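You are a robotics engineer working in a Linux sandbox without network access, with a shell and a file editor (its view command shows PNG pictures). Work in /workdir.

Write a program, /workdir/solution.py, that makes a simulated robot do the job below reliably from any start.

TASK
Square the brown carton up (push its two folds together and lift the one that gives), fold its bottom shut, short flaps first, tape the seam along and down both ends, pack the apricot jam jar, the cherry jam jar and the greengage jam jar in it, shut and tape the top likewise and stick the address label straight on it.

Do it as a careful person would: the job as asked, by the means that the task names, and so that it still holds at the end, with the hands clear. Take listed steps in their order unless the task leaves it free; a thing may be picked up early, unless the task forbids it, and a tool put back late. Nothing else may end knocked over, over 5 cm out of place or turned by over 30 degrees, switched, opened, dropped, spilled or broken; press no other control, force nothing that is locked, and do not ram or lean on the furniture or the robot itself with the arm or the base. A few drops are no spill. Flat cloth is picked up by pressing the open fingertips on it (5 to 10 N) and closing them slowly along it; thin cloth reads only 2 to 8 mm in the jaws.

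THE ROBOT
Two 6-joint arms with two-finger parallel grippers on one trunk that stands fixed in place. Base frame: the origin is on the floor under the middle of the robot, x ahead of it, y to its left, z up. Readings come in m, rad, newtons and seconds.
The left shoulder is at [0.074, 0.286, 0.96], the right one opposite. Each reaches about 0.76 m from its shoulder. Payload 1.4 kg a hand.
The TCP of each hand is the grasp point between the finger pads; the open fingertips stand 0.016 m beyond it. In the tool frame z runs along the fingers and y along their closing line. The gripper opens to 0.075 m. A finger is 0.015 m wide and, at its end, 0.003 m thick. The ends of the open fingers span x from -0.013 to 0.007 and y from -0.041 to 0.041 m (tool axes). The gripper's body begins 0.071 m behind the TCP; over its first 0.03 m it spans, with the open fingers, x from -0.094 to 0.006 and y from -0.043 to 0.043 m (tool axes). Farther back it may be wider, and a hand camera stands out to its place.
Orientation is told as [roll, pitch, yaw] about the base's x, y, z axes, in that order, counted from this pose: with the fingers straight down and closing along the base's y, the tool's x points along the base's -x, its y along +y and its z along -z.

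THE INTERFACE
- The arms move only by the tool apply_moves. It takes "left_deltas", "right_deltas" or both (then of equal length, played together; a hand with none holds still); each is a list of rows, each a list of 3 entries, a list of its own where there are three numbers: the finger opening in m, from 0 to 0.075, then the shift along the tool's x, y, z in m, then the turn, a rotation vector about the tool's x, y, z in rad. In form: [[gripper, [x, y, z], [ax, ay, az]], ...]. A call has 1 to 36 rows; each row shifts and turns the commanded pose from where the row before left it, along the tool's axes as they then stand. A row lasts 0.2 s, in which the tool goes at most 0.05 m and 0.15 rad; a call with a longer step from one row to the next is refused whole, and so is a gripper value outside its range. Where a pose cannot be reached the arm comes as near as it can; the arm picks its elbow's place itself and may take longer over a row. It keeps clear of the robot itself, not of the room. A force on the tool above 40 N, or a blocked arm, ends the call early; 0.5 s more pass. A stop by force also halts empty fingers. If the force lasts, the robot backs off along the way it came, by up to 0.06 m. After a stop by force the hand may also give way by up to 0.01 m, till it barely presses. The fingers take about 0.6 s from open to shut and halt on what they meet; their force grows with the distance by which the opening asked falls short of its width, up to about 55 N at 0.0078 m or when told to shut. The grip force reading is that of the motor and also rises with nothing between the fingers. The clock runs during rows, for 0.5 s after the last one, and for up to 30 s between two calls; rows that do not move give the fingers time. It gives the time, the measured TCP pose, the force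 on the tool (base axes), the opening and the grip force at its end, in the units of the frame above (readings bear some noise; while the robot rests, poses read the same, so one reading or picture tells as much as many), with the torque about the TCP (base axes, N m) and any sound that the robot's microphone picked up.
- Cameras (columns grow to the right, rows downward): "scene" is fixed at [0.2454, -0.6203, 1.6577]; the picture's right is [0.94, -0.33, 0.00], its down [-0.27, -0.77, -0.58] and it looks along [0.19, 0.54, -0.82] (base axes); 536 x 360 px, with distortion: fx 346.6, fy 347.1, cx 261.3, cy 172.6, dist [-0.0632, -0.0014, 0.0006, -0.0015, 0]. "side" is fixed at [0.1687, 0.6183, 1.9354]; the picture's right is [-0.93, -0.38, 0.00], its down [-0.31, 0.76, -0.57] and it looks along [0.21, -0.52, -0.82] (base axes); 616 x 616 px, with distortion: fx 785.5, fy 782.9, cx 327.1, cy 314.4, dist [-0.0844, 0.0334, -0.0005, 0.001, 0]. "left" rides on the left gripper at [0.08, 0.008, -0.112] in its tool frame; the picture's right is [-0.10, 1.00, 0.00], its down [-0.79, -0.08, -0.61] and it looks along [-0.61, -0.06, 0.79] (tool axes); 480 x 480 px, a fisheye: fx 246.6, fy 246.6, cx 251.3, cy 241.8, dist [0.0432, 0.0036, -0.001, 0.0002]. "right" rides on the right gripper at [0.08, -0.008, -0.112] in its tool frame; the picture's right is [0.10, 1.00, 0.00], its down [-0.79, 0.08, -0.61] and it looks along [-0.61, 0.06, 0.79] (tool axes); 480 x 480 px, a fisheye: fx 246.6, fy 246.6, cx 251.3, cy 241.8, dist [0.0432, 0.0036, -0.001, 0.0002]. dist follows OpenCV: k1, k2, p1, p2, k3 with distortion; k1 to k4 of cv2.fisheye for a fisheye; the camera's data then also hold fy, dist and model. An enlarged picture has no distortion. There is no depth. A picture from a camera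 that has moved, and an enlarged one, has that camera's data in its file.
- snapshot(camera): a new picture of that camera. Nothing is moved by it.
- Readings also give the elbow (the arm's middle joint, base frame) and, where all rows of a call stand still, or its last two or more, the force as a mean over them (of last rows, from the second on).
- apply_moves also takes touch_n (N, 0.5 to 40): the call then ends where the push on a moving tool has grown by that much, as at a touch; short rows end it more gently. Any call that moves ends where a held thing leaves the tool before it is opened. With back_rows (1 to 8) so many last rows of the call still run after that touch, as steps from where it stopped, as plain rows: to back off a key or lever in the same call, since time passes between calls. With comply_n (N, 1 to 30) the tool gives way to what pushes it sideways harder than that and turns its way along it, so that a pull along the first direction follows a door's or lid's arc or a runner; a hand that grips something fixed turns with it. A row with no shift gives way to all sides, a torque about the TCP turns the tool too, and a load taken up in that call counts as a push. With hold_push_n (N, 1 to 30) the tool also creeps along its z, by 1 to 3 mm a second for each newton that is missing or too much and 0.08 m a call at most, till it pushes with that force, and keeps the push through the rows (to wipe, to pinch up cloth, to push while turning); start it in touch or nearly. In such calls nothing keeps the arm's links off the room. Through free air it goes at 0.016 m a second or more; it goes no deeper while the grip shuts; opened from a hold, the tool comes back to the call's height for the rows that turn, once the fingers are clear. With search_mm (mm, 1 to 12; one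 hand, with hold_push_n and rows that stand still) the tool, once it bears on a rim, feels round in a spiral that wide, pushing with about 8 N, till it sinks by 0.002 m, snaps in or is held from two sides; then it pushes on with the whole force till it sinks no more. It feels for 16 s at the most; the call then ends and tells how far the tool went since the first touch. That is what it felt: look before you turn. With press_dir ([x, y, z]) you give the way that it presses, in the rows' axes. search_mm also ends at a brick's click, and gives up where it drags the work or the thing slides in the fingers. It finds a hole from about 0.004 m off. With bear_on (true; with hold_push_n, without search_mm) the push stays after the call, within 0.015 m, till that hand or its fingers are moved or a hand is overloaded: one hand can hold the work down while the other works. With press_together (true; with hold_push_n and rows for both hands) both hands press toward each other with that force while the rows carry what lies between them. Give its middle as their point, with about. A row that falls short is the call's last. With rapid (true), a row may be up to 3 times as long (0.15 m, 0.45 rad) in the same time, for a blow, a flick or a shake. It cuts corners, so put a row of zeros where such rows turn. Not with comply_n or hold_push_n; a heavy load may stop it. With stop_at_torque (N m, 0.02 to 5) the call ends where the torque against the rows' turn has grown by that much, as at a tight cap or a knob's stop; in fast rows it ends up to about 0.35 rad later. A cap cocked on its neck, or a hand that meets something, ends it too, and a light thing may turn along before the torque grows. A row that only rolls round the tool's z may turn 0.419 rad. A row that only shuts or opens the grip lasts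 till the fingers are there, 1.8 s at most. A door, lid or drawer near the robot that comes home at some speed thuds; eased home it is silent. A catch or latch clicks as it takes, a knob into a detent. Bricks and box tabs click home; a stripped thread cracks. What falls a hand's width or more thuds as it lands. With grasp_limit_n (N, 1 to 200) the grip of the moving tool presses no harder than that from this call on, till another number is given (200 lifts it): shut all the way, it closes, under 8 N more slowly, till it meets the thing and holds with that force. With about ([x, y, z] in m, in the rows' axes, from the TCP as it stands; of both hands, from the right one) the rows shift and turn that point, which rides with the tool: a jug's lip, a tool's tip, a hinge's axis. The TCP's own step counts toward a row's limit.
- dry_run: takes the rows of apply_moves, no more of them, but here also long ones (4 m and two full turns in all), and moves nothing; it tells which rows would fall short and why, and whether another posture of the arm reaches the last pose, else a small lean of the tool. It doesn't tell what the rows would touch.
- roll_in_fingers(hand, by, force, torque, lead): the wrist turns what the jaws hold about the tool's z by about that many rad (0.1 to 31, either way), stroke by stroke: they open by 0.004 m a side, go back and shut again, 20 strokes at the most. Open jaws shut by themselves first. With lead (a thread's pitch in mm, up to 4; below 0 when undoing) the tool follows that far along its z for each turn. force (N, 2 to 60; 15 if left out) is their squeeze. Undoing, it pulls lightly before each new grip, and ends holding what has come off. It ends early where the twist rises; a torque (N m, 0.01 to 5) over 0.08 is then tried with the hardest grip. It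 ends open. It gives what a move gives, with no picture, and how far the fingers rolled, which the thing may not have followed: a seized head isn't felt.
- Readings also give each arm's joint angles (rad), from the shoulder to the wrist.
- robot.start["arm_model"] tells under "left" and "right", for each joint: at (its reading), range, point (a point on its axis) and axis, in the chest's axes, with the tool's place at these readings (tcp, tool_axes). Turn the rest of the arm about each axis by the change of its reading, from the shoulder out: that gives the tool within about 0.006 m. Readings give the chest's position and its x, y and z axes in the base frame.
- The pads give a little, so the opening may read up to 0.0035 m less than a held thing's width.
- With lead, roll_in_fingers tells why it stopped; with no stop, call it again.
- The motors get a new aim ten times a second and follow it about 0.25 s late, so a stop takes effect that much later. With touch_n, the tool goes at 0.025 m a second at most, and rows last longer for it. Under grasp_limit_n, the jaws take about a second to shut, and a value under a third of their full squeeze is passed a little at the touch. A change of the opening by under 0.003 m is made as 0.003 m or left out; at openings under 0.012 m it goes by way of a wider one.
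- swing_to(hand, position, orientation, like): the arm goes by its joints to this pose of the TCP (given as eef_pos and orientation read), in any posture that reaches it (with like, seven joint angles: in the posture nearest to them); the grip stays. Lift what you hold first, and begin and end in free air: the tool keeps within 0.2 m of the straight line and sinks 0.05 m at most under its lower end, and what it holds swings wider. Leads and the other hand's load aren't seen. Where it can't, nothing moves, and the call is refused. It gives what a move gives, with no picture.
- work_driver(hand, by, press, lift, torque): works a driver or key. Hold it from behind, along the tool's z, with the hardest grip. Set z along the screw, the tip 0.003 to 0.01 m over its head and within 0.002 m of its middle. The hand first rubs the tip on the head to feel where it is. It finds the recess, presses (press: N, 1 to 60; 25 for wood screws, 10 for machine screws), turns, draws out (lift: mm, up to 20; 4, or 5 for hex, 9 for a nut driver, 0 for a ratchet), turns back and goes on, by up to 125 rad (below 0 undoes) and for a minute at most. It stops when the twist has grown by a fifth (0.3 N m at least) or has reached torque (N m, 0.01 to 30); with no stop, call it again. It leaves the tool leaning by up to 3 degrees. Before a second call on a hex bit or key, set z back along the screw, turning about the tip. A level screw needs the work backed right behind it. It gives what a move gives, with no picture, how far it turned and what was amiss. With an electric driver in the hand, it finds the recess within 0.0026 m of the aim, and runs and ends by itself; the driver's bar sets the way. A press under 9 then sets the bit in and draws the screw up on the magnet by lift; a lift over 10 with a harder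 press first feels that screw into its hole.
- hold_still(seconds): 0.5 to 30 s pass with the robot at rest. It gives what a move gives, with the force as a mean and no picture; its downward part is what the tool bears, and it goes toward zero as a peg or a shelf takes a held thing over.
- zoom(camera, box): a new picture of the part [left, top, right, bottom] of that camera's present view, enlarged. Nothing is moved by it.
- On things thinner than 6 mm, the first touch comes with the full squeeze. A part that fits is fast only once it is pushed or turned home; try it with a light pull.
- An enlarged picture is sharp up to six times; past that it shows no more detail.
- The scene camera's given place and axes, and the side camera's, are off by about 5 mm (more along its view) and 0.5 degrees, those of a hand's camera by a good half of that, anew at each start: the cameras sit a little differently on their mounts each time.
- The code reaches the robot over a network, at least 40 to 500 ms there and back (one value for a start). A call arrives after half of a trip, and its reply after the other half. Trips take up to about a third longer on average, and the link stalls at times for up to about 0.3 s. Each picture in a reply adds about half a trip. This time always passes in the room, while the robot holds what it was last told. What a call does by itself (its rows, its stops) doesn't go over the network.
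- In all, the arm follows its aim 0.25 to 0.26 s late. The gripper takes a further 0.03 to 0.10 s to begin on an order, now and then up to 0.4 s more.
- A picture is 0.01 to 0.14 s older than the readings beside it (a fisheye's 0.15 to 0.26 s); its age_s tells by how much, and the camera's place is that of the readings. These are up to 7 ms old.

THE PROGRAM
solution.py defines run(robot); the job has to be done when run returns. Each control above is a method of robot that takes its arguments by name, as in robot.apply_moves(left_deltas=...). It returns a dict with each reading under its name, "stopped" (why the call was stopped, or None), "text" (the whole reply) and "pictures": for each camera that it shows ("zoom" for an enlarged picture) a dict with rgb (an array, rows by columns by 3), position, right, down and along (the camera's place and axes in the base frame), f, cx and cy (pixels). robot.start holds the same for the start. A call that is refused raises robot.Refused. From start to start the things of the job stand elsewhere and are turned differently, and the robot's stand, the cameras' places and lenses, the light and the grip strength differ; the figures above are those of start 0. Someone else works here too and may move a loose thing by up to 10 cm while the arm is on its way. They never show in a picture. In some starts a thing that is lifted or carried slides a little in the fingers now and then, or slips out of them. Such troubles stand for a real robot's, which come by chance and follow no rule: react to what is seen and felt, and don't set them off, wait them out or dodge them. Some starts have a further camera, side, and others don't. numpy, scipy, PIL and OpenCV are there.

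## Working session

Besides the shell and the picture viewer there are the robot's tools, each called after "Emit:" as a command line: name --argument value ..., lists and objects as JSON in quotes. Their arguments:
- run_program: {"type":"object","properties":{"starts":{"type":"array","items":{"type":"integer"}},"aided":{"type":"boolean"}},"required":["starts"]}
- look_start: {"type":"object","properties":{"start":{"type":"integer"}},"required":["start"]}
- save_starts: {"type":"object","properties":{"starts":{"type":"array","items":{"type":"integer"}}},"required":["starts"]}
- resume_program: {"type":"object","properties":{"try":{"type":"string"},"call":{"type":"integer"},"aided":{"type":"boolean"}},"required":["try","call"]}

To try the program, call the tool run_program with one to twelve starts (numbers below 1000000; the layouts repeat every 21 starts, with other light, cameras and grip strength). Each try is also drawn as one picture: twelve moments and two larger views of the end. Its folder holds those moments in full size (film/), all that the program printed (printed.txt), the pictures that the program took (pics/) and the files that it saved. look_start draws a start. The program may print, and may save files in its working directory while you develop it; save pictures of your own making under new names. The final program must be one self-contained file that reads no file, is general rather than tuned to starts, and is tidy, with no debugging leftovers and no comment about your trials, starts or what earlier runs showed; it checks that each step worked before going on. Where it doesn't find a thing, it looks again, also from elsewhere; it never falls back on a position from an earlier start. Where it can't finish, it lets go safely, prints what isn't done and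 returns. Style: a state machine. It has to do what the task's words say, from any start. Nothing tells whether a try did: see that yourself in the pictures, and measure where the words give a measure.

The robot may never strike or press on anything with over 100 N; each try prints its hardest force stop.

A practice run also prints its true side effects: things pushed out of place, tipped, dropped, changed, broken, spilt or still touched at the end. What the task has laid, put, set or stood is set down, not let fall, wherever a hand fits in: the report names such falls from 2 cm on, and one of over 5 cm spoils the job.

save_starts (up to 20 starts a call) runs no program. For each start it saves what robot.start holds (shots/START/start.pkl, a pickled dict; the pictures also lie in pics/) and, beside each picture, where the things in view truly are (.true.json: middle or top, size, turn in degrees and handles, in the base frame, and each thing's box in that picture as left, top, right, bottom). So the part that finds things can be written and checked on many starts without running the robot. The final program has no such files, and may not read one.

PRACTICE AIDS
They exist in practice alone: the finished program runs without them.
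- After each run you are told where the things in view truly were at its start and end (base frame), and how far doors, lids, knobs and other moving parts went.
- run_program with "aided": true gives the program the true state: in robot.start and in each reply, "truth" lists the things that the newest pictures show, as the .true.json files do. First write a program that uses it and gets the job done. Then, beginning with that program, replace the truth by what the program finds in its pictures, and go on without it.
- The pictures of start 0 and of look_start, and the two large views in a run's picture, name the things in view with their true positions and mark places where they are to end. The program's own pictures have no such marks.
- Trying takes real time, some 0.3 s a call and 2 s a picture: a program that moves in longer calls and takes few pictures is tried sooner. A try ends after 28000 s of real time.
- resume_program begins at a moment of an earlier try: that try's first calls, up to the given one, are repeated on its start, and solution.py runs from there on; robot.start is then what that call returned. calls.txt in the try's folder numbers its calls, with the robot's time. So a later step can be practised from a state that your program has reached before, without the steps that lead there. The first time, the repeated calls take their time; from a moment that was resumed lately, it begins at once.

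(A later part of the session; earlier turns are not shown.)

Emit:
run_program --starts '[23,25,26,27,28,29,30,31,32,37,39,41]' --aided true

```text
start 23: the program ran to its end; ended at 1090 s after 660 calls; force stops 0; side effects: none; picture: runs/096_start23/film.png
truly, at the start (base frame, m): apricot jam jar middle [0.446, -0.224, 0.782], turned -88.0 degrees; brown carton inside top [0.471, 0.124, 0.818], turned -65.0 degrees; cherry jam jar middle [0.45, -0.333, 0.782], turned -88.0 degrees; greengage jam jar middle [0.533, -0.276, 0.782], turned -88.0 degrees; address label middle [0.426, 0.375, 0.815], turned -92.0 degrees; brown carton left bottom flap middle [0.422, 0.134, 0.748], turned to 0.0 degrees (shut 90.0, open 0.0); brown carton front bottom flap middle [0.431, 0.105, 0.742], turned to 0.0 degrees (shut 90.0, open 0.0); brown carton left wall middle [0.497, 0.169, 0.748], turned to 2.0 degrees (shut 90.0, open 0.0); brown carton back bottom flap middle [0.494, -0.031, 0.751], turned to 0.0 degrees (shut 90.0, open 0.0); brown carton right bottom flap middle [0.51, -0.056, 0.744], turned to -0.0 degrees (shut 90.0, open 0.0); brown carton back wall middle [0.573, 0.006, 0.751], turned to 178.0 degrees (shut 90.0, open 0.0); brown carton left top flap middle [0.572, 0.204, 0.748], turned to 0.0 degrees (shut 90.0, open 0.0); brown carton front top flap middle [0.588, 0.178, 0.742], turned to 0.0 degrees (shut 90.0, open 0.0); label feeder middle [0.452, 0.374, 0.777], turned -92.0 degrees; jam board middle [0.488, -0.277, 0.746], turned -88.0 degrees; brown carton back top flap middle [0.651, 0.042, 0.751], turned to 0.0 degrees (shut 90.0, open 0.0)
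truly, at the end (base frame, m): brown carton middle [0.419, -0.067, 0.79], turned 137.0 degrees; address label middle [0.426, 0.375, 0.815], turned -92.0 degrees; label feeder middle [0.452, 0.374, 0.777], turned -92.0 degrees; jam board middle [0.488, -0.277, 0.746], turned -88.0 degrees
truly, parts that move: brown carton left bottom flap turns from 90 (shut) to 0 (open) degrees: 0 at the start, -0.1 to 95.1 on the way, 89.7 at the end; brown carton front bottom flap turns from 90 (shut) to 0 (open) degrees: 0 at the start, -1.5 to 90.3 on the way, 90 at the end; brown carton left wall turns from 90 (shut) to 0 (open) degrees: 2 at the start, 2 to 135 on the way, 89.6 at the end; brown carton back bottom flap turns from 90 (shut) to 0 (open) degrees: 0 at the start, -6.6 to 90.3 on the way, 90 at the end; brown carton right bottom flap turns from 90 (shut) to 0 (open) degrees: -0 at the start, -0.2 to 90.8 on the way, 89.7 at the end; brown carton back wall turns from 90 (shut) to 0 (open) degrees: 178 at the start, 45 to 178 on the way, 90.4 at the end; brown carton left top flap turns from 90 (shut) to 0 (open) degrees: 0 at the start, -2.2 to 97.7 on the way, 90 at the end; brown carton front top flap turns from 90 (shut) to 0 (open) degrees: 0 at the start, -2.3 to 90.3 on the way, 90.1 at the end
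TROUBLE aim_gun 648 could not tape the top
END aim_gun t=1090.1 retries {'open the flat carton': 3, 'pick up the tape gun for the bottom': 2, 'fold the long flaps of the top': 3, 'tape the top': 7, 'tape round the far edge of the top': 4, 'tape round the near edge of the top': 4} undone 3 ['fold the top shut', 'tape the top']
wall 2280 s

start 25: the program ran to its end; ended at 989 s after 557 calls; force stops 0; side effects: none; picture: runs/096_start25/film.png
truly, at the start (base frame, m): brown carton middle [0.5, 0.125, 0.742], turned -90.0 degrees; apricot jam jar middle [0.418, -0.24, 0.782], turned -80.0 degrees; brown carton inside top [0.458, 0.125, 0.818], turned -90.0 degrees; cherry jam jar middle [0.437, -0.348, 0.782], turned -80.0 degrees; greengage jam jar middle [0.511, -0.279, 0.782], turned -80.0 degrees; address label middle [0.424, 0.35, 0.815], turned -90.0 degrees; jam board middle [0.467, -0.287, 0.746], turned -80.0 degrees; brown carton right bottom flap middle [0.418, -0.055, 0.744], turned to -0.0 degrees (shut 90.0, open 0.0); brown carton back bottom flap middle [0.414, -0.025, 0.751], turned to 0.0 degrees (shut 90.0, open 0.0); label feeder middle [0.45, 0.35, 0.777], turned -90.0 degrees; brown carton right wall middle [0.5, -0.055, 0.744], turned to 2.0 degrees (shut 90.0, open 0.0); brown carton back wall middle [0.5, -0.025, 0.751], turned to 178.0 degrees (shut 90.0, open 0.0); brown carton right top flap middle [0.583, -0.055, 0.744], turned to -0.0 degrees (shut 90.0, open 0.0); brown carton back top flap middle [0.587, -0.025, 0.751], turned to 0.0 degrees (shut 90.0, open 0.0); red tape gun middle [0.67, -0.245, 0.769], turned -90.0 degrees; brown carton front bottom flap middle [0.414, 0.125, 0.742], turned to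 0.0 degrees (shut 90.0, open 0.0)
truly, at the end (base frame, m): brown carton middle [0.452, -0.047, 0.79], turned 148.0 degrees; apricot jam jar middle [0.563, -0.003, 0.777], turned 159.0 degrees; cherry jam jar middle [0.497, 0.023, 0.773], turned 158.0 degrees; address label middle [0.424, 0.35, 0.815], turned -90.0 degrees; label feeder middle [0.45, 0.35, 0.777], turned -90.0 degrees; jam board middle [0.467, -0.287, 0.746], turned -80.0 degrees
truly, parts that move: brown carton right bottom flap turns from 90 (shut) to 0 (open) degrees: -0 at the start, -0.3 to 96.9 on the way, 89.7 at the end; brown carton back bottom flap turns from 90 (shut) to 0 (open) degrees: 0 at the start, -10.2 to 90.3 on the way, 90 at the end; brown carton right wall turns from 90 (shut) to 0 (open) degrees: 2 at the start, 2 to 89.7 on the way, 89.7 at the end; brown carton back wall turns from 90 (shut) to 0 (open) degrees: 178 at the start, 45 to 178 on the way, 90.3 at the end; brown carton right top flap turns from 90 (shut) to 0 (open) degrees: -0 at the start, -0.1 to 102.2 on the way, 87.3 at the end; brown carton back top flap turns from 90 (shut) to 0 (open) degrees: 0 at the start, -2.9 to 90.3 on the way, 51.9 at the end; brown carton front bottom flap turns from 90 (shut) to 0 (open) degrees: 0 at the start, -1.3 to 90.3 on the way, 90 at the end; brown carton left bottom flap turns from 90 (shut) to 0 (open) degrees: 0 at the start, -0.5 to 102.2 on the way, 89.7 at the end
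TROUBLE aim_gun 546 could not tape the top
END aim_gun t=988.7 retries {'tape the bottom': 2, 'tape round the far edge of the bottom': 2, 'tape the top': 7, 'tape round the far edge of the top': 6} undone 3 ['fold the top shut', 'tape the top']
wall 2059 s

start 26: the program ran to its end; ended at 1054 s after 665 calls; force stops 0; side effects: none; picture: runs/096_start26/film.png
truly, at the start (base frame, m): brown carton middle [0.508, 0.196, 0.742], turned -82.0 degrees; apricot jam jar middle [0.476, -0.195, 0.782], turned -136.0 degrees; brown carton inside top [0.467, 0.19, 0.818], turned -82.0 degrees; cherry jam jar middle [0.397, -0.271, 0.782], turned -136.0 degrees; greengage jam jar middle [0.495, -0.295, 0.782], turned -136.0 degrees; address label middle [0.376, 0.398, 0.815], turned -95.0 degrees; brown carton left bottom flap middle [0.423, 0.214, 0.748], turned to 0.0 degrees (shut 90.0, open 0.0); brown carton front bottom flap middle [0.423, 0.184, 0.742], turned to 0.0 degrees (shut 90.0, open 0.0); brown carton left wall middle [0.504, 0.226, 0.748], turned to 2.0 degrees (shut 90.0, open 0.0); brown carton back bottom flap middle [0.444, 0.036, 0.751], turned to 0.0 degrees (shut 90.0, open 0.0); label feeder middle [0.402, 0.396, 0.777], turned -95.0 degrees; brown carton right bottom flap middle [0.452, 0.006, 0.744], turned to -0.0 degrees (shut 90.0, open 0.0); brown carton back wall middle [0.53, 0.048, 0.751], turned to 178.0 degrees (shut 90.0, open 0.0); brown carton left top flap middle [0.586, 0.238, 0.748], turned to 0.0 degrees (shut 90.0, open 0.0); brown carton front top flap middle [0.594, 0.208, 0.742], turned to 0.0 degrees (shut 90.0, open 0.0); brown carton right wall middle [0.534, 0.018, 0.744], turned to 2.0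 degrees (shut 90.0, open 0.0)
truly, at the end (base frame, m): brown carton middle [0.434, -0.007, 0.79], turned 143.0 degrees; address label middle [0.376, 0.398, 0.815], turned -95.0 degrees; label feeder middle [0.402, 0.396, 0.777], turned -95.0 degrees; jam board middle [0.464, -0.262, 0.746], turned -136.0 degrees; brown carton right wall middle [0.394, 0.119, 0.79], turned to 89.3 degrees (shut 90.0, open 0.0); brown carton right top flap middle [0.424, 0.097, 0.834], turned to 90.0 degrees (shut 90.0, open 0.0)
truly, parts that move: brown carton left bottom flap turns from 90 (shut) to 0 (open) degrees: 0 at the start, -0.5 to 102.9 on the way, 89.7 at the end; brown carton front bottom flap turns from 90 (shut) to 0 (open) degrees: 0 at the start, -2.4 to 90.3 on the way, 90 at the end; brown carton left wall turns from 90 (shut) to 0 (open) degrees: 2 at the start, 2 to 135 on the way, 89.3 at the end; brown carton back bottom flap turns from 90 (shut) to 0 (open) degrees: 0 at the start, -9.1 to 90.3 on the way, 90 at the end; brown carton right bottom flap turns from 90 (shut) to 0 (open) degrees: -0 at the start, -0.2 to 95.6 on the way, 89.7 at the end; brown carton back wall turns from 90 (shut) to 0 (open) degrees: 178 at the start, 45 to 178 on the way, 90.7 at the end; brown carton left top flap turns from 90 (shut) to 0 (open) degrees: 0 at the start, -2.7 to 97.1 on the way, 90 at the end; brown carton front top flap turns from 90 (shut) to 0 (open) degrees: 0 at the start, -2.9 to 90.3 on the way, 90.3 at the end
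TROUBLE aim_gun 650 could not tape the top
END aim_gun t=1054.0 retries {'open the flat carton': 3, 'tape the bottom': 2, 'tape round the far edge of the bottom': 2, 'fold the long flaps of the top': 3, 'tape the top': 7, 'tape round the far edge of the top': 4, 'tape round the near edge of the top': 4} undone 3 ['fold the top shut', 'tape the top']
wall 2247 s

start 27: the program ran to its end; ended at 474 s after 267 calls; force stops 0; side effects: none; picture: runs/096_start27/film.png
truly, at the start (base frame, m): brown carton middle [0.536, 0.085, 0.742], turned -91.0 degrees; apricot jam jar middle [0.395, -0.294, 0.782], turned -87.0 degrees; brown carton inside top [0.494, 0.086, 0.819], turned -91.0 degrees; cherry jam jar middle [0.4, -0.404, 0.782], turned -87.0 degrees; greengage jam jar middle [0.483, -0.345, 0.782], turned -87.0 degrees; address label middle [0.405, 0.274, 0.815], turned -93.0 degrees; label feeder middle [0.431, 0.272, 0.777], turned -93.0 degrees; brown carton back bottom flap middle [0.446, -0.063, 0.751], turned to 0.0 degrees (shut 90.0, open 0.0); jam board middle [0.438, -0.347, 0.746], turned -87.0 degrees; brown carton right wall middle [0.532, -0.095, 0.744], turned to 2.0 degrees (shut 90.0, open 0.0); brown carton back wall middle [0.533, -0.065, 0.751], turned to 178.0 degrees (shut 90.0, open 0.0); brown carton front bottom flap middle [0.449, 0.087, 0.742], turned to 0.0 degrees (shut 90.0, open 0.0); brown carton left bottom flap middle [0.454, 0.117, 0.748], turned to 0.0 degrees (shut 90.0, open 0.0); brown carton back top flap middle [0.619, -0.066, 0.751], turned to 0.4 degrees (shut 90.0, open 0.0); brown carton left wall middle [0.536, 0.115, 0.748], turned to 2.0 degrees (shut 90.0, open 0.0)
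truly, at the end (base frame, m): brown carton middle [0.609, -0.09, 0.836], turned 152.0 degrees; apricot jam jar middle [0.395, -0.294, 0.782], turned -87.0 degrees; brown carton inside top [0.636, -0.037, 0.771], turned 152.0 degrees; cherry jam jar middle [0.4, -0.404, 0.782], turned -87.0 degrees; greengage jam jar middle [0.483, -0.345, 0.782], turned -87.0 degrees; address label middle [0.405, 0.274, 0.815], turned -93.0 degrees; jam board middle [0.438, -0.347, 0.746], turned -87.0 degrees; label feeder middle [0.431, 0.272, 0.777], turned -93.0 degrees
truly, parts that move: brown carton back bottom flap turns from 90 (shut) to 0 (open) degrees: 0 at the start, -10 to 90.3 on the way, 90 at the end; brown carton right wall turns from 90 (shut) to 0 (open) degrees: 2 at the start, 2 to 135 on the way, 89.3 at the end; brown carton back wall turns from 90 (shut) to 0 (open) degrees: 178 at the start, 45 to 178 on the way, 90.7 at the end; brown carton front bottom flap turns from 90 (shut) to 0 (open) degrees: 0 at the start, -0.2 to 90.3 on the way, 90.1 at the end; brown carton left bottom flap turns from 90 (shut) to 0 (open) degrees: 0 at the start, 0 to 101.9 on the way, 89.7 at the end; brown carton back top flap turns from 90 (shut) to 0 (open) degrees: 0.4 at the start, -1 to 3.5 on the way, 0.7 at the end; brown carton left wall turns from 90 (shut) to 0 (open) degrees: 2 at the start, 2 to 135 on the way, 89.3 at the end; brown carton left top flap turns from 90 (shut) to 0 (open) degrees: 0 at the start, -1.6 to 0.4 on the way, -0.3 at the end
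TROUBLE tip_over 262 cannot find the carton on its end
END tip_over t=474.1 retries {'stand the carton on its end': 3} undone 6 ['pack the apricot jam jar', 'pack the cherry jam jar']
wall 1001 s

start 28: the program ran to its end; ended at 514 s after 291 calls; force stops 0; side effects: none; picture: runs/096_start28/film.png
truly, at the start (base frame, m): brown carton middle [0.407, 0.108, 0.742], turned -77.0 degrees; apricot jam jar middle [0.352, -0.3, 0.782], turned -87.0 degrees; brown carton inside top [0.366, 0.098, 0.818], turned -77.0 degrees; cherry jam jar middle [0.359, -0.41, 0.782], turned -87.0 degrees; greengage jam jar middle [0.44, -0.35, 0.782], turned -87.0 degrees; address label middle [0.359, 0.315, 0.815], turned -83.0 degrees; brown carton left bottom flap middle [0.32, 0.119, 0.748], turned to 0.0 degrees (shut 90.0, open 0.0); brown carton front bottom flap middle [0.323, 0.088, 0.742], turned to 0.0 degrees (shut 90.0, open 0.0); brown carton left wall middle [0.401, 0.137, 0.748], turned to 2.0 degrees (shut 90.0, open 0.0); jam board middle [0.395, -0.353, 0.746], turned -87.0 degrees; brown carton back bottom flap middle [0.357, -0.058, 0.751], turned to 0.0 degrees (shut 90.0, open 0.0); brown carton left top flap middle [0.481, 0.156, 0.748], turned to 0.0 degrees (shut 90.0, open 0.0); brown carton front top flap middle [0.491, 0.128, 0.742], turned to 0.0 degrees (shut 90.0, open 0.0); brown carton back wall middle [0.442, -0.038, 0.751], turned to 178.0 degrees (shut 90.0, open 0.0); label feeder middle [0.385, 0.318, 0.777], turned -83.0 degrees; brown carton back top flap middle [0.526, -0.018, 0.751], turned to 0.0 degrees (shut 90.0, open 0.0)
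truly, at the end (base frame, m): brown carton middle [0.5, -0.065, 0.79], turned -172.0 degrees; apricot jam jar middle [0.352, -0.3, 0.782], turned -87.0 degrees; cherry jam jar middle [0.359, -0.41, 0.782], turned -87.0 degrees; greengage jam jar middle [0.44, -0.35, 0.782], turned -87.0 degrees; address label middle [0.359, 0.315, 0.815], turned -83.0 degrees; label feeder middle [0.385, 0.318, 0.777], turned -83.0 degrees; jam board middle [0.395, -0.353, 0.746], turned -87.0 degrees
truly, parts that move: brown carton left bottom flap turns from 90 (shut) to 0 (open) degrees: 0 at the start, 0 to 96 on the way, 89.8 at the end; brown carton front bottom flap turns from 90 (shut) to 0 (open) degrees: 0 at the start, -1.7 to 90.3 on the way, 90.2 at the end; brown carton left wall turns from 90 (shut) to 0 (open) degrees: 2 at the start, 2 to 134.9 on the way, 89.7 at the end; brown carton back bottom flap turns from 90 (shut) to 0 (open) degrees: 0 at the start, -10.9 to 90.3 on the way, 90.2 at the end; brown carton left top flap turns from 90 (shut) to 0 (open) degrees: 0 at the start, -1.8 to 0.9 on the way, 0.9 at the end; brown carton front top flap turns from 90 (shut) to 0 (open) degrees: 0 at the start, -1.2 to 12.8 on the way, 0.2 at the end; brown carton back wall turns from 90 (shut) to 0 (open) degrees: 178 at the start, 45.1 to 178 on the way, 90.3 at the end; brown carton back top flap turns from 90 (shut) to 0 (open) degrees: 0 at the start, -1.2 to 11.2 on the way, -0.3 at the end
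TROUBLE tip_over 286 could not stand the carton on its end
END tip_over t=514.1 retries {'stand the carton on its end': 6} undone 6 ['pack the apricot jam jar', 'pack the cherry jam jar']
wall 1100 s

start 29: the program ran to its end; ended at 1035 s after 625 calls; force stops 0; side effects: none; picture: runs/096_start29/film.png
truly, at the start (base frame, m): brown carton middle [0.455, 0.186, 0.742], turned -99.0 degrees; apricot jam jar middle [0.41, -0.33, 0.782], turned 95.0 degrees; brown carton inside top [0.414, 0.193, 0.818], turned -99.0 degrees; cherry jam jar middle [0.4, -0.221, 0.782], turned 95.0 degrees; greengage jam jar middle [0.32, -0.283, 0.782], turned 95.0 degrees; address label middle [0.402, 0.434, 0.815], turned -117.0 degrees; brown carton right bottom flap middle [0.347, 0.021, 0.744], turned to -0.0 degrees (shut 90.0, open 0.0); brown carton back bottom flap middle [0.348, 0.051, 0.751], turned to 0.0 degrees (shut 90.0, open 0.0); brown carton back wall middle [0.433, 0.038, 0.751], turned to 178.0 degrees (shut 90.0, open 0.0); jam board middle [0.365, -0.279, 0.746], turned 95.0 degrees; brown carton front bottom flap middle [0.37, 0.199, 0.742], turned to 0.0 degrees (shut 90.0, open 0.0); brown carton left bottom flap middle [0.378, 0.228, 0.748], turned to 0.0 degrees (shut 90.0, open 0.0); brown carton back top flap middle [0.518, 0.025, 0.751], turned to 0.0 degrees (shut 90.0, open 0.0); brown carton left wall middle [0.46, 0.216, 0.748], turned to 2.0 degrees (shut 90.0, open 0.0); brown carton left top flap middle [0.541, 0.204, 0.748], turned to 0.0 degrees (shut 90.0, open 0.0); label feeder middle [0.425, 0.423, 0.777], turned -117.0 degrees
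truly, at the end (base frame, m): brown carton middle [0.42, -0.014, 0.79], turned 143.0 degrees; address label middle [0.402, 0.434, 0.815], turned -117.0 degrees; label feeder middle [0.425, 0.423, 0.777], turned -117.0 degrees; jam board middle [0.365, -0.279, 0.746], turned 95.0 degrees; brown carton right wall middle [0.38, 0.112, 0.79], turned to 89.4 degrees (shut 90.0, open 0.0)
truly, parts that move: brown carton right bottom flap turns from 90 (shut) to 0 (open) degrees: -0 at the start, -0.1 to 96.4 on the way, 89.7 at the end; brown carton back bottom flap turns from 90 (shut) to 0 (open) degrees: 0 at the start, -10.8 to 90.3 on the way, 90 at the end; brown carton back wall turns from 90 (shut) to 0 (open) degrees: 178 at the start, 45 to 178 on the way, 90.6 at the end; brown carton front bottom flap turns from 90 (shut) to 0 (open) degrees: 0 at the start, -1.8 to 90.3 on the way, 90 at the end; brown carton left bottom flap turns from 90 (shut) to 0 (open) degrees: 0 at the start, -0.4 to 99.9 on the way, 89.7 at the end; brown carton back top flap turns from 90 (shut) to 0 (open) degrees: 0 at the start, -1 to 90.3 on the way, 90.3 at the end; brown carton left wall turns from 90 (shut) to 0 (open) degrees: 2 at the start, 2 to 135 on the way, 89.4 at the end; brown carton left top flap turns from 90 (shut) to 0 (open) degrees: 0 at the start, -1.7 to 94.8 on the way, 90 at the end
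TROUBLE aim_gun 607 could not tape the top
END aim_gun t=1035.3 retries {'fold the long flaps of the top': 3, 'tape the top': 7, 'tape round the far edge of the top': 4, 'tape round the near edge of the top': 3} undone 2 ['tape the top', 'stick the label on straight']
wall 2179 s

start 30: the program ran to its end; ended at 885 s after 536 calls; force stops 0; side effects: none; picture: runs/096_start30/film.png
truly, at the start (base frame, m): apricot jam jar middle [0.447, -0.436, 0.782], turned 40.0 degrees; brown carton inside top [0.449, 0.087, 0.818], turned -99.0 degrees; cherry jam jar middle [0.531, -0.365, 0.782], turned 40.0 degrees; greengage jam jar middle [0.434, -0.336, 0.782], turned 40.0 degrees; address label middle [0.438, 0.297, 0.815], turned -93.0 degrees; label feeder middle [0.464, 0.296, 0.777], turned -93.0 degrees; jam board middle [0.463, -0.37, 0.746], turned 40.0 degrees; brown carton left bottom flap middle [0.414, 0.123, 0.748], turned to 0.0 degrees (shut 90.0, open 0.0); brown carton front bottom flap middle [0.405, 0.094, 0.742], turned to 0.0 degrees (shut 90.0, open 0.0); brown carton left wall middle [0.495, 0.111, 0.748], turned to 2.0 degrees (shut 90.0, open 0.0)
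truly, at the end (base frame, m): brown carton middle [0.418, -0.07, 0.79], turned 144.0 degrees; address label middle [0.481, 0.011, 0.84], turned -127.0 degrees; jam board middle [0.463, -0.37, 0.746], turned 40.0 degrees; label feeder middle [0.464, 0.296, 0.777], turned -93.0 degrees
truly, parts that move: brown carton left bottom flap turns from 90 (shut) to 0 (open) degrees: 0 at the start, -1 to 95.4 on the way, 89.7 at the end; brown carton front bottom flap turns from 90 (shut) to 0 (open) degrees: 0 at the start, -1.9 to 90.3 on the way, 90 at the end; brown carton left wall turns from 90 (shut) to 0 (open) degrees: 2 at the start, 2 to 135 on the way, 89.7 at the end; brown carton right bottom flap turns from 90 (shut) to 0 (open) degrees: -0 at the start, -0.2 to 92.7 on the way, 89.7 at the end; brown carton back bottom flap turns from 90 (shut) to 0 (open) degrees: 0 at the start, -10.3 to 90.3 on the way, 90 at the end; brown carton right wall turns from 90 (shut) to 0 (open) degrees: 2 at the start, 2 to 135 on the way, 89.7 at the end; brown carton back wall turns from 90 (shut) to 0 (open) degrees: 178 at the start, 45 to 178 on the way, 90.3 at the end; brown carton right top flap turns from 90 (shut) to 0 (open) degrees: -0 at the start, -0.1 to 100.6 on the way, 90 at the end
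END stick t=884.7 retries {'open the flat carton': 2} undone 0 []
wall 1795 s

start 31: the program ran to its end; ended at 1108 s after 669 calls; force stops 0; side effects: none; picture: runs/096_start31/film.png
truly, at the start (base frame, m): apricot jam jar middle [0.452, -0.256, 0.782], turned -80.0 degrees; brown carton inside top [0.492, 0.153, 0.818], turned -97.0 degrees; cherry jam jar middle [0.471, -0.364, 0.782], turned -80.0 degrees; greengage jam jar middle [0.545, -0.295, 0.782], turned -80.0 degrees; address label middle [0.469, 0.368, 0.815], turned -121.0 degrees; brown carton right bottom flap middle [0.429, -0.021, 0.744], turned to -0.0 degrees (shut 90.0, open 0.0); brown carton back bottom flap middle [0.429, 0.01, 0.751], turned to 0.0 degrees (shut 90.0, open 0.0); label feeder middle [0.492, 0.355, 0.777], turned -121.0 degrees; brown carton right wall middle [0.511, -0.031, 0.744], turned to 2.0 degrees (shut 90.0, open 0.0); brown carton back wall middle [0.515, -0.001, 0.751], turned to 178.0 degrees (shut 90.0, open 0.0); jam board middle [0.501, -0.303, 0.746], turned -80.0 degrees; brown carton right top flap middle [0.593, -0.041, 0.744], turned to -0.0 degrees (shut 90.0, open 0.0); brown carton back top flap middle [0.6, -0.012, 0.751], turned to 0.0 degrees (shut 90.0, open 0.0); brown carton left bottom flap middle [0.455, 0.188, 0.748], turned to 0.0 degrees (shut 90.0, open 0.0); brown carton front bottom flap middle [0.448, 0.158, 0.742], turned to 0.0 degrees (shut 90.0, open 0.0); brown carton left wall middle [0.537, 0.178, 0.748], turned to 2.0 degrees (shut 90.0, open 0.0)
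truly, at the end (base frame, m): brown carton middle [0.437, -0.064, 0.79], turned 149.0 degrees; address label middle [0.504, 0.025, 0.84], turned -121.0 degrees; label feeder middle [0.492, 0.355, 0.777], turned -121.0 degrees; jam board middle [0.501, -0.303, 0.746], turned -80.0 degrees
truly, parts that move: brown carton right bottom flap turns from 90 (shut) to 0 (open) degrees: -0 at the start, -0.1 to 94.2 on the way, 89.7 at the end; brown carton back bottom flap turns from 90 (shut) to 0 (open) degrees: 0 at the start, -11 to 90.3 on the way, 90 at the end; brown carton right wall turns from 90 (shut) to 0 (open) degrees: 2 at the start, 2 to 135 on the way, 89.6 at the end; brown carton back wall turns from 90 (shut) to 0 (open) degrees: 178 at the start, 45 to 178 on the way, 90.4 at the end; brown carton right top flap turns from 90 (shut) to 0 (open) degrees: -0 at the start, -0 to 101.4 on the way, 89.9 at the end; brown carton back top flap turns from 90 (shut) to 0 (open) degrees: 0 at the start, -1.9 to 90.3 on the way, 90.2 at the end; brown carton left bottom flap turns from 90 (shut) to 0 (open) degrees: 0 at the start, -0.9 to 97.7 on the way, 89.7 at the end; brown carton front bottom flap turns from 90 (shut) to 0 (open) degrees: 0 at the start, -1 to 90.3 on the way, 90 at the end
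END stick t=1108.0 retries {'pick up the tape gun for the bottom': 2, 'tape the bottom': 5, 'tape round the far edge of the bottom': 5, 'pick up the tape gun for the top': 2, 'tape the top': 2, 'tape round the far edge of the top': 2} undone 0 []
wall 2269 s

start 32: the program ran to its end; ended at 1135 s after 621 calls; force stops 0; side effects: none; picture: runs/096_start32/film.png
truly, at the start (base frame, m): brown carton middle [0.415, 0.065, 0.742], turned -86.0 degrees; apricot jam jar middle [0.379, -0.288, 0.782], turned -112.0 degrees; brown carton inside top [0.373, 0.062, 0.818], turned -86.0 degrees; cherry jam jar middle [0.338, -0.39, 0.782], turned -112.0 degrees; greengage jam jar middle [0.438, -0.371, 0.782], turned -112.0 degrees; address label middle [0.373, 0.281, 0.815], turned -97.0 degrees; label feeder middle [0.399, 0.278, 0.777], turned -97.0 degrees; brown carton back bottom flap middle [0.34, -0.091, 0.751], turned to 0.0 degrees (shut 90.0, open 0.0); jam board middle [0.396, -0.354, 0.746], turned -112.0 degrees; brown carton back wall middle [0.426, -0.084, 0.751], turned to 178.0 degrees (shut 90.0, open 0.0); brown carton back top flap middle [0.512, -0.077, 0.751], turned to 0.0 degrees (shut 90.0, open 0.0); brown carton left bottom flap middle [0.33, 0.089, 0.748], turned to 0.0 degrees (shut 90.0, open 0.0); brown carton left wall middle [0.412, 0.095, 0.748], turned to 2.0 degrees (shut 90.0, open 0.0); brown carton front bottom flap middle [0.328, 0.059, 0.742], turned to 0.0 degrees (shut 90.0, open 0.0); red tape gun middle [0.62, -0.295, 0.769], turned -90.0 degrees; brown carton left top flap middle [0.494, 0.102, 0.748], turned to 0.0 degrees (shut 90.0, open 0.0)
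truly, at the end (base frame, m): brown carton middle [0.407, -0.08, 0.79], turned 138.0 degrees; address label middle [0.373, 0.281, 0.815], turned -97.0 degrees; jam board middle [0.396, -0.354, 0.746], turned -112.0 degrees; label feeder middle [0.399, 0.278, 0.777], turned -97.0 degrees
truly, parts that move: brown carton back bottom flap turns from 90 (shut) to 0 (open) degrees: 0 at the start, -10.7 to 90.3 on the way, 90 at the end; brown carton back wall turns from 90 (shut) to 0 (open) degrees: 178 at the start, 45 to 178 on the way, 90.2 at the end; brown carton back top flap turns from 90 (shut) to 0 (open) degrees: 0 at the start, -2 to 90.4 on the way, 90.3 at the end; brown carton left bottom flap turns from 90 (shut) to 0 (open) degrees: 0 at the start, -0.2 to 99.2 on the way, 89.7 at the end; brown carton left wall turns from 90 (shut) to 0 (open) degrees: 2 at the start, 2 to 135 on the way, 89.8 at the end; brown carton front bottom flap turns from 90 (shut) to 0 (open) degrees: 0 at the start, -0.8 to 90.3 on the way, 90 at the end; brown carton left top flap turns from 90 (shut) to 0 (open) degrees: 0 at the start, -2.7 to 95.4 on the way, 90 at the end; brown carton front top flap turns from 90 (shut) to 0 (open) degrees: 0 at the start, -1.9 to 90.3 on the way, 90.3 at the end
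TROUBLE aim_gun 609 could not tape the top
END aim_gun t=1135.3 retries {'fold the long flaps of the top': 3, 'tape the top': 7, 'tape round the far edge of the top': 4} undone 3 ['fold the top shut', 'tape the top']
wall 2308 s

start 37: the program ran to its end; ended at 1085 s after 578 calls; force stops 0; side effects: none; picture: runs/096_start37/film.png
truly, at the start (base frame, m): brown carton middle [0.461, 0.055, 0.742], turned -97.0 degrees; apricot jam jar middle [0.486, -0.424, 0.782], turned 99.0 degrees; brown carton inside top [0.419, 0.061, 0.818], turned -97.0 degrees; cherry jam jar middle [0.469, -0.315, 0.782], turned 99.0 degrees; greengage jam jar middle [0.394, -0.383, 0.782], turned 99.0 degrees; address label middle [0.42, 0.284, 0.815], turned -73.0 degrees; label feeder middle [0.445, 0.291, 0.777], turned -73.0 degrees; jam board middle [0.438, -0.376, 0.746], turned 99.0 degrees; brown carton left bottom flap middle [0.383, 0.096, 0.748], turned to 0.0 degrees (shut 90.0, open 0.0); brown carton front bottom flap middle [0.376, 0.067, 0.742], turned to 0.0 degrees (shut 90.0, open 0.0); brown carton left wall middle [0.465, 0.085, 0.748], turned to 2.0 degrees (shut 90.0, open 0.0)
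truly, at the end (base frame, m): brown carton middle [0.449, -0.024, 0.79], turned 107.0 degrees; apricot jam jar middle [0.542, -0.064, 0.777], turned -58.0 degrees; cherry jam jar middle [0.522, 0.003, 0.773], turned -64.0 degrees; address label middle [0.42, 0.284, 0.815], turned -73.0 degrees; jam board middle [0.438, -0.376, 0.746], turned 99.0 degrees; label feeder middle [0.445, 0.291, 0.777], turned -73.0 degrees
truly, parts that move: brown carton left bottom flap turns from 90 (shut) to 0 (open) degrees: 0 at the start, -1.6 to 100.4 on the way, 89.7 at the end; brown carton front bottom flap turns from 90 (shut) to 0 (open) degrees: 0 at the start, -1.9 to 90.3 on the way, 90 at the end; brown carton left wall turns from 90 (shut) to 0 (open) degrees: 2 at the start, 2 to 135 on the way, 89.3 at the end; brown carton right bottom flap turns from 90 (shut) to 0 (open) degrees: -0 at the start, -0.4 to 96.5 on the way, 89.7 at the end; brown carton back bottom flap turns from 90 (shut) to 0 (open) degrees: 0 at the start, -10.6 to 90.3 on the way, 90 at the end; brown carton right wall turns from 90 (shut) to 0 (open) degrees: 2 at the start, 2 to 89.8 on the way, 89.3 at the end; brown carton back wall turns from 90 (shut) to 0 (open) degrees: 178 at the start, 45 to 178 on the way, 90.7 at the end; brown carton back top flap turns from 90 (shut) to 0 (open) degrees: 0 at the start, -1 to 90.3 on the way, 49 at the end
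TROUBLE aim_gun 567 could not tape the top
END aim_gun t=1084.9 retries {'fold the long flaps of the top': 3, 'tape the top': 7, 'tape round the far edge of the top': 4} undone 3 ['fold the top shut', 'tape the top']
wall 2197 s

start 39: the program ran to its end; ended at 1235 s after 626 calls; force stops 0; side effects: none; picture: runs/096_start39/film.png
truly, at the start (base frame, m): brown carton middle [0.466, 0.033, 0.742], turned -85.0 degrees; apricot jam jar middle [0.405, -0.324, 0.782], turned -91.0 degrees; brown carton inside top [0.424, 0.03, 0.818], turned -85.0 degrees; cherry jam jar middle [0.403, -0.434, 0.782], turned -91.0 degrees; greengage jam jar middle [0.489, -0.381, 0.782], turned -91.0 degrees; address label middle [0.397, 0.244, 0.815], turned -66.0 degrees; jam board middle [0.444, -0.38, 0.746], turned -91.0 degrees; label feeder middle [0.421, 0.255, 0.777], turned -66.0 degrees; brown carton right bottom flap middle [0.399, -0.153, 0.744], turned to -0.0 degrees (shut 90.0, open 0.0); brown carton back bottom flap middle [0.392, -0.123, 0.751], turned to 0.0 degrees (shut 90.0, open 0.0); brown carton back wall middle [0.479, -0.116, 0.751], turned to 178.0 degrees (shut 90.0, open 0.0); brown carton back top flap middle [0.565, -0.109, 0.751], turned to 0.0 degrees (shut 90.0, open 0.0); red tape gun middle [0.67, -0.345, 0.769], turned -90.0 degrees; brown carton front bottom flap middle [0.38, 0.027, 0.742], turned to 0.0 degrees (shut 90.0, open 0.0); brown carton left bottom flap middle [0.382, 0.057, 0.748], turned to 0.0 degrees (shut 90.0, open 0.0); brown carton left wall middle [0.464, 0.063, 0.748], turned to 2.0 degrees (shut 90.0, open 0.0)
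truly, at the end (base frame, m): brown carton middle [0.431, -0.094, 0.79], turned 138.0 degrees; address label middle [0.397, 0.244, 0.815], turned -66.0 degrees; jam board middle [0.444, -0.38, 0.746], turned -91.0 degrees; label feeder middle [0.421, 0.255, 0.777], turned -66.0 degrees
truly, parts that move: brown carton right bottom flap turns from 90 (shut) to 0 (open) degrees: -0 at the start, -0.1 to 94.3 on the way, 89.7 at the end; brown carton back bottom flap turns from 90 (shut) to 0 (open) degrees: 0 at the start, -9.5 to 90.3 on the way, 90 at the end; brown carton back wall turns from 90 (shut) to 0 (open) degrees: 178 at the start, 45 to 178 on the way, 90.5 at the end; brown carton back top flap turns from 90 (shut) to 0 (open) degrees: 0 at the start, -2 to 90.3 on the way, 90.3 at the end; brown carton front bottom flap turns from 90 (shut) to 0 (open) degrees: 0 at the start, -1.4 to 90.3 on the way, 90 at the end; brown carton left bottom flap turns from 90 (shut) to 0 (open) degrees: 0 at the start, -1.3 to 99.3 on the way, 89.7 at the end; brown carton left wall turns from 90 (shut) to 0 (open) degrees: 2 at the start, 2 to 135 on the way, 89.5 at the end; brown carton left top flap turns from 90 (shut) to 0 (open) degrees: 0 at the start, -2.7 to 96.9 on the way, 90 at the end
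TROUBLE aim_gun 614 could not tape the top
END aim_gun t=1234.5 retries {'fold the long flaps of the top': 3, 'tape the top': 7, 'tape round the far edge of the top': 4} undone 3 ['fold the top shut', 'tape the top']
wall 2384 s

start 41: the program ran to its end; ended at 640 s after 309 calls; force stops 0; side effects: none; picture: runs/096_start41/film.png
truly, at the start (base frame, m): apricot jam jar middle [0.473, -0.335, 0.782], turned 18.0 degrees; brown carton inside top [0.472, 0.199, 0.818], turned -92.0 degrees; cherry jam jar middle [0.578, -0.301, 0.782], turned 18.0 degrees; greengage jam jar middle [0.499, -0.237, 0.782], turned 18.0 degrees; address label middle [0.483, 0.406, 0.815], turned -100.0 degrees; brown carton front bottom flap middle [0.428, 0.201, 0.742], turned to 0.0 degrees (shut 90.0, open 0.0); brown carton left bottom flap middle [0.433, 0.23, 0.748], turned to 0.0 degrees (shut 90.0, open 0.0); brown carton back bottom flap middle [0.422, 0.051, 0.751], turned to 0.0 degrees (shut 90.0, open 0.0); brown carton right bottom flap middle [0.425, 0.02, 0.744], turned to -0.0 degrees (shut 90.0, open 0.0); brown carton left wall middle [0.515, 0.228, 0.748], turned to 2.0 degrees (shut 90.0, open 0.0); brown carton back wall middle [0.509, 0.048, 0.751], turned to 178.0 degrees (shut 90.0, open 0.0); brown carton right wall middle [0.508, 0.017, 0.744], turned to 2.0 degrees (shut 90.0, open 0.0); jam board middle [0.513, -0.28, 0.746], turned 18.0 degrees; label feeder middle [0.509, 0.402, 0.777], turned -100.0 degrees; brown carton left top flap middle [0.597, 0.225, 0.748], turned to 0.0 degrees (shut 90.0, open 0.0); brown carton front top flap middle [0.6, 0.194, 0.742], turned to 0.0 degrees (shut 90.0, open 0.0)
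truly, at the end (base frame, m): brown carton middle [0.387, 0.021, 0.864], turned -24.0 degrees; apricot jam jar middle [0.473, -0.335, 0.782], turned 18.0 degrees; brown carton inside top [0.419, 0.093, 0.903], turned -24.0 degrees; cherry jam jar middle [0.578, -0.301, 0.782], turned 18.0 degrees; greengage jam jar middle [0.499, -0.237, 0.782], turned 18.0 degrees; address label middle [0.483, 0.406, 0.815], turned -100.0 degrees; brown carton left wall middle [0.322, 0.135, 0.859], turned to 89.7 degrees (shut 90.0, open 0.0); label feeder middle [0.509, 0.402, 0.777], turned -100.0 degrees; brown carton left bottom flap middle [0.356, 0.122, 0.906], turned to 87.2 degrees (shut 90.0, open 0.0); brown carton back bottom flap middle [0.439, 0.137, 0.931], turned to 51.5 degrees (shut 90.0, open 0.0); brown carton back wall middle [0.451, 0.161, 0.858], turned to 90.3 degrees (shut 90.0, open 0.0); brown carton left top flap middle [0.321, 0.132, 0.776], turned to -1.4 degrees (shut 90.0, open 0.0); jam board middle [0.513, -0.28, 0.746], turned 18.0 degrees
truly, parts that move: brown carton front bottom flap turns from 90 (shut) to 0 (open) degrees: 0 at the start, -2.6 to 90.3 on the way, 51.5 at the end; brown carton left bottom flap turns from 90 (shut) to 0 (open) degrees: 0 at the start, -0.3 to 90.4 on the way, 87.2 at the end; brown carton back bottom flap turns from 90 (shut) to 0 (open) degrees: 0 at the start, -10.3 to 90.3 on the way, 51.5 at the end; brown carton right bottom flap turns from 90 (shut) to 0 (open) degrees: -0 at the start, -0.2 to 90 on the way, 87.2 at the end; brown carton left wall turns from 90 (shut) to 0 (open) degrees: 2 at the start, 2 to 135 on the way, 89.7 at the end; brown carton back wall turns from 90 (shut) to 0 (open)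 degrees: 178 at the start, 45 to 178 on the way, 90.3 at the end; brown carton right wall turns from 90 (shut) to 0 (open) degrees: 2 at the start, 2 to 135 on the way, 89.7 at the end; brown carton left top flap turns from 90 (shut) to 0 (open) degrees: 0 at the start, -4.5 to 0.4 on the way, -1.4 at the end
TROUBLE aim_gun 297 could not tape the bottom
END aim_gun t=639.6 retries {'pick up the tape gun for the bottom': 2, 'tape the bottom': 7, 'tape round the far edge of the bottom': 6} undone 8 ['fold the bottom shut', 'tape the bottom']
wall 1325 s
```

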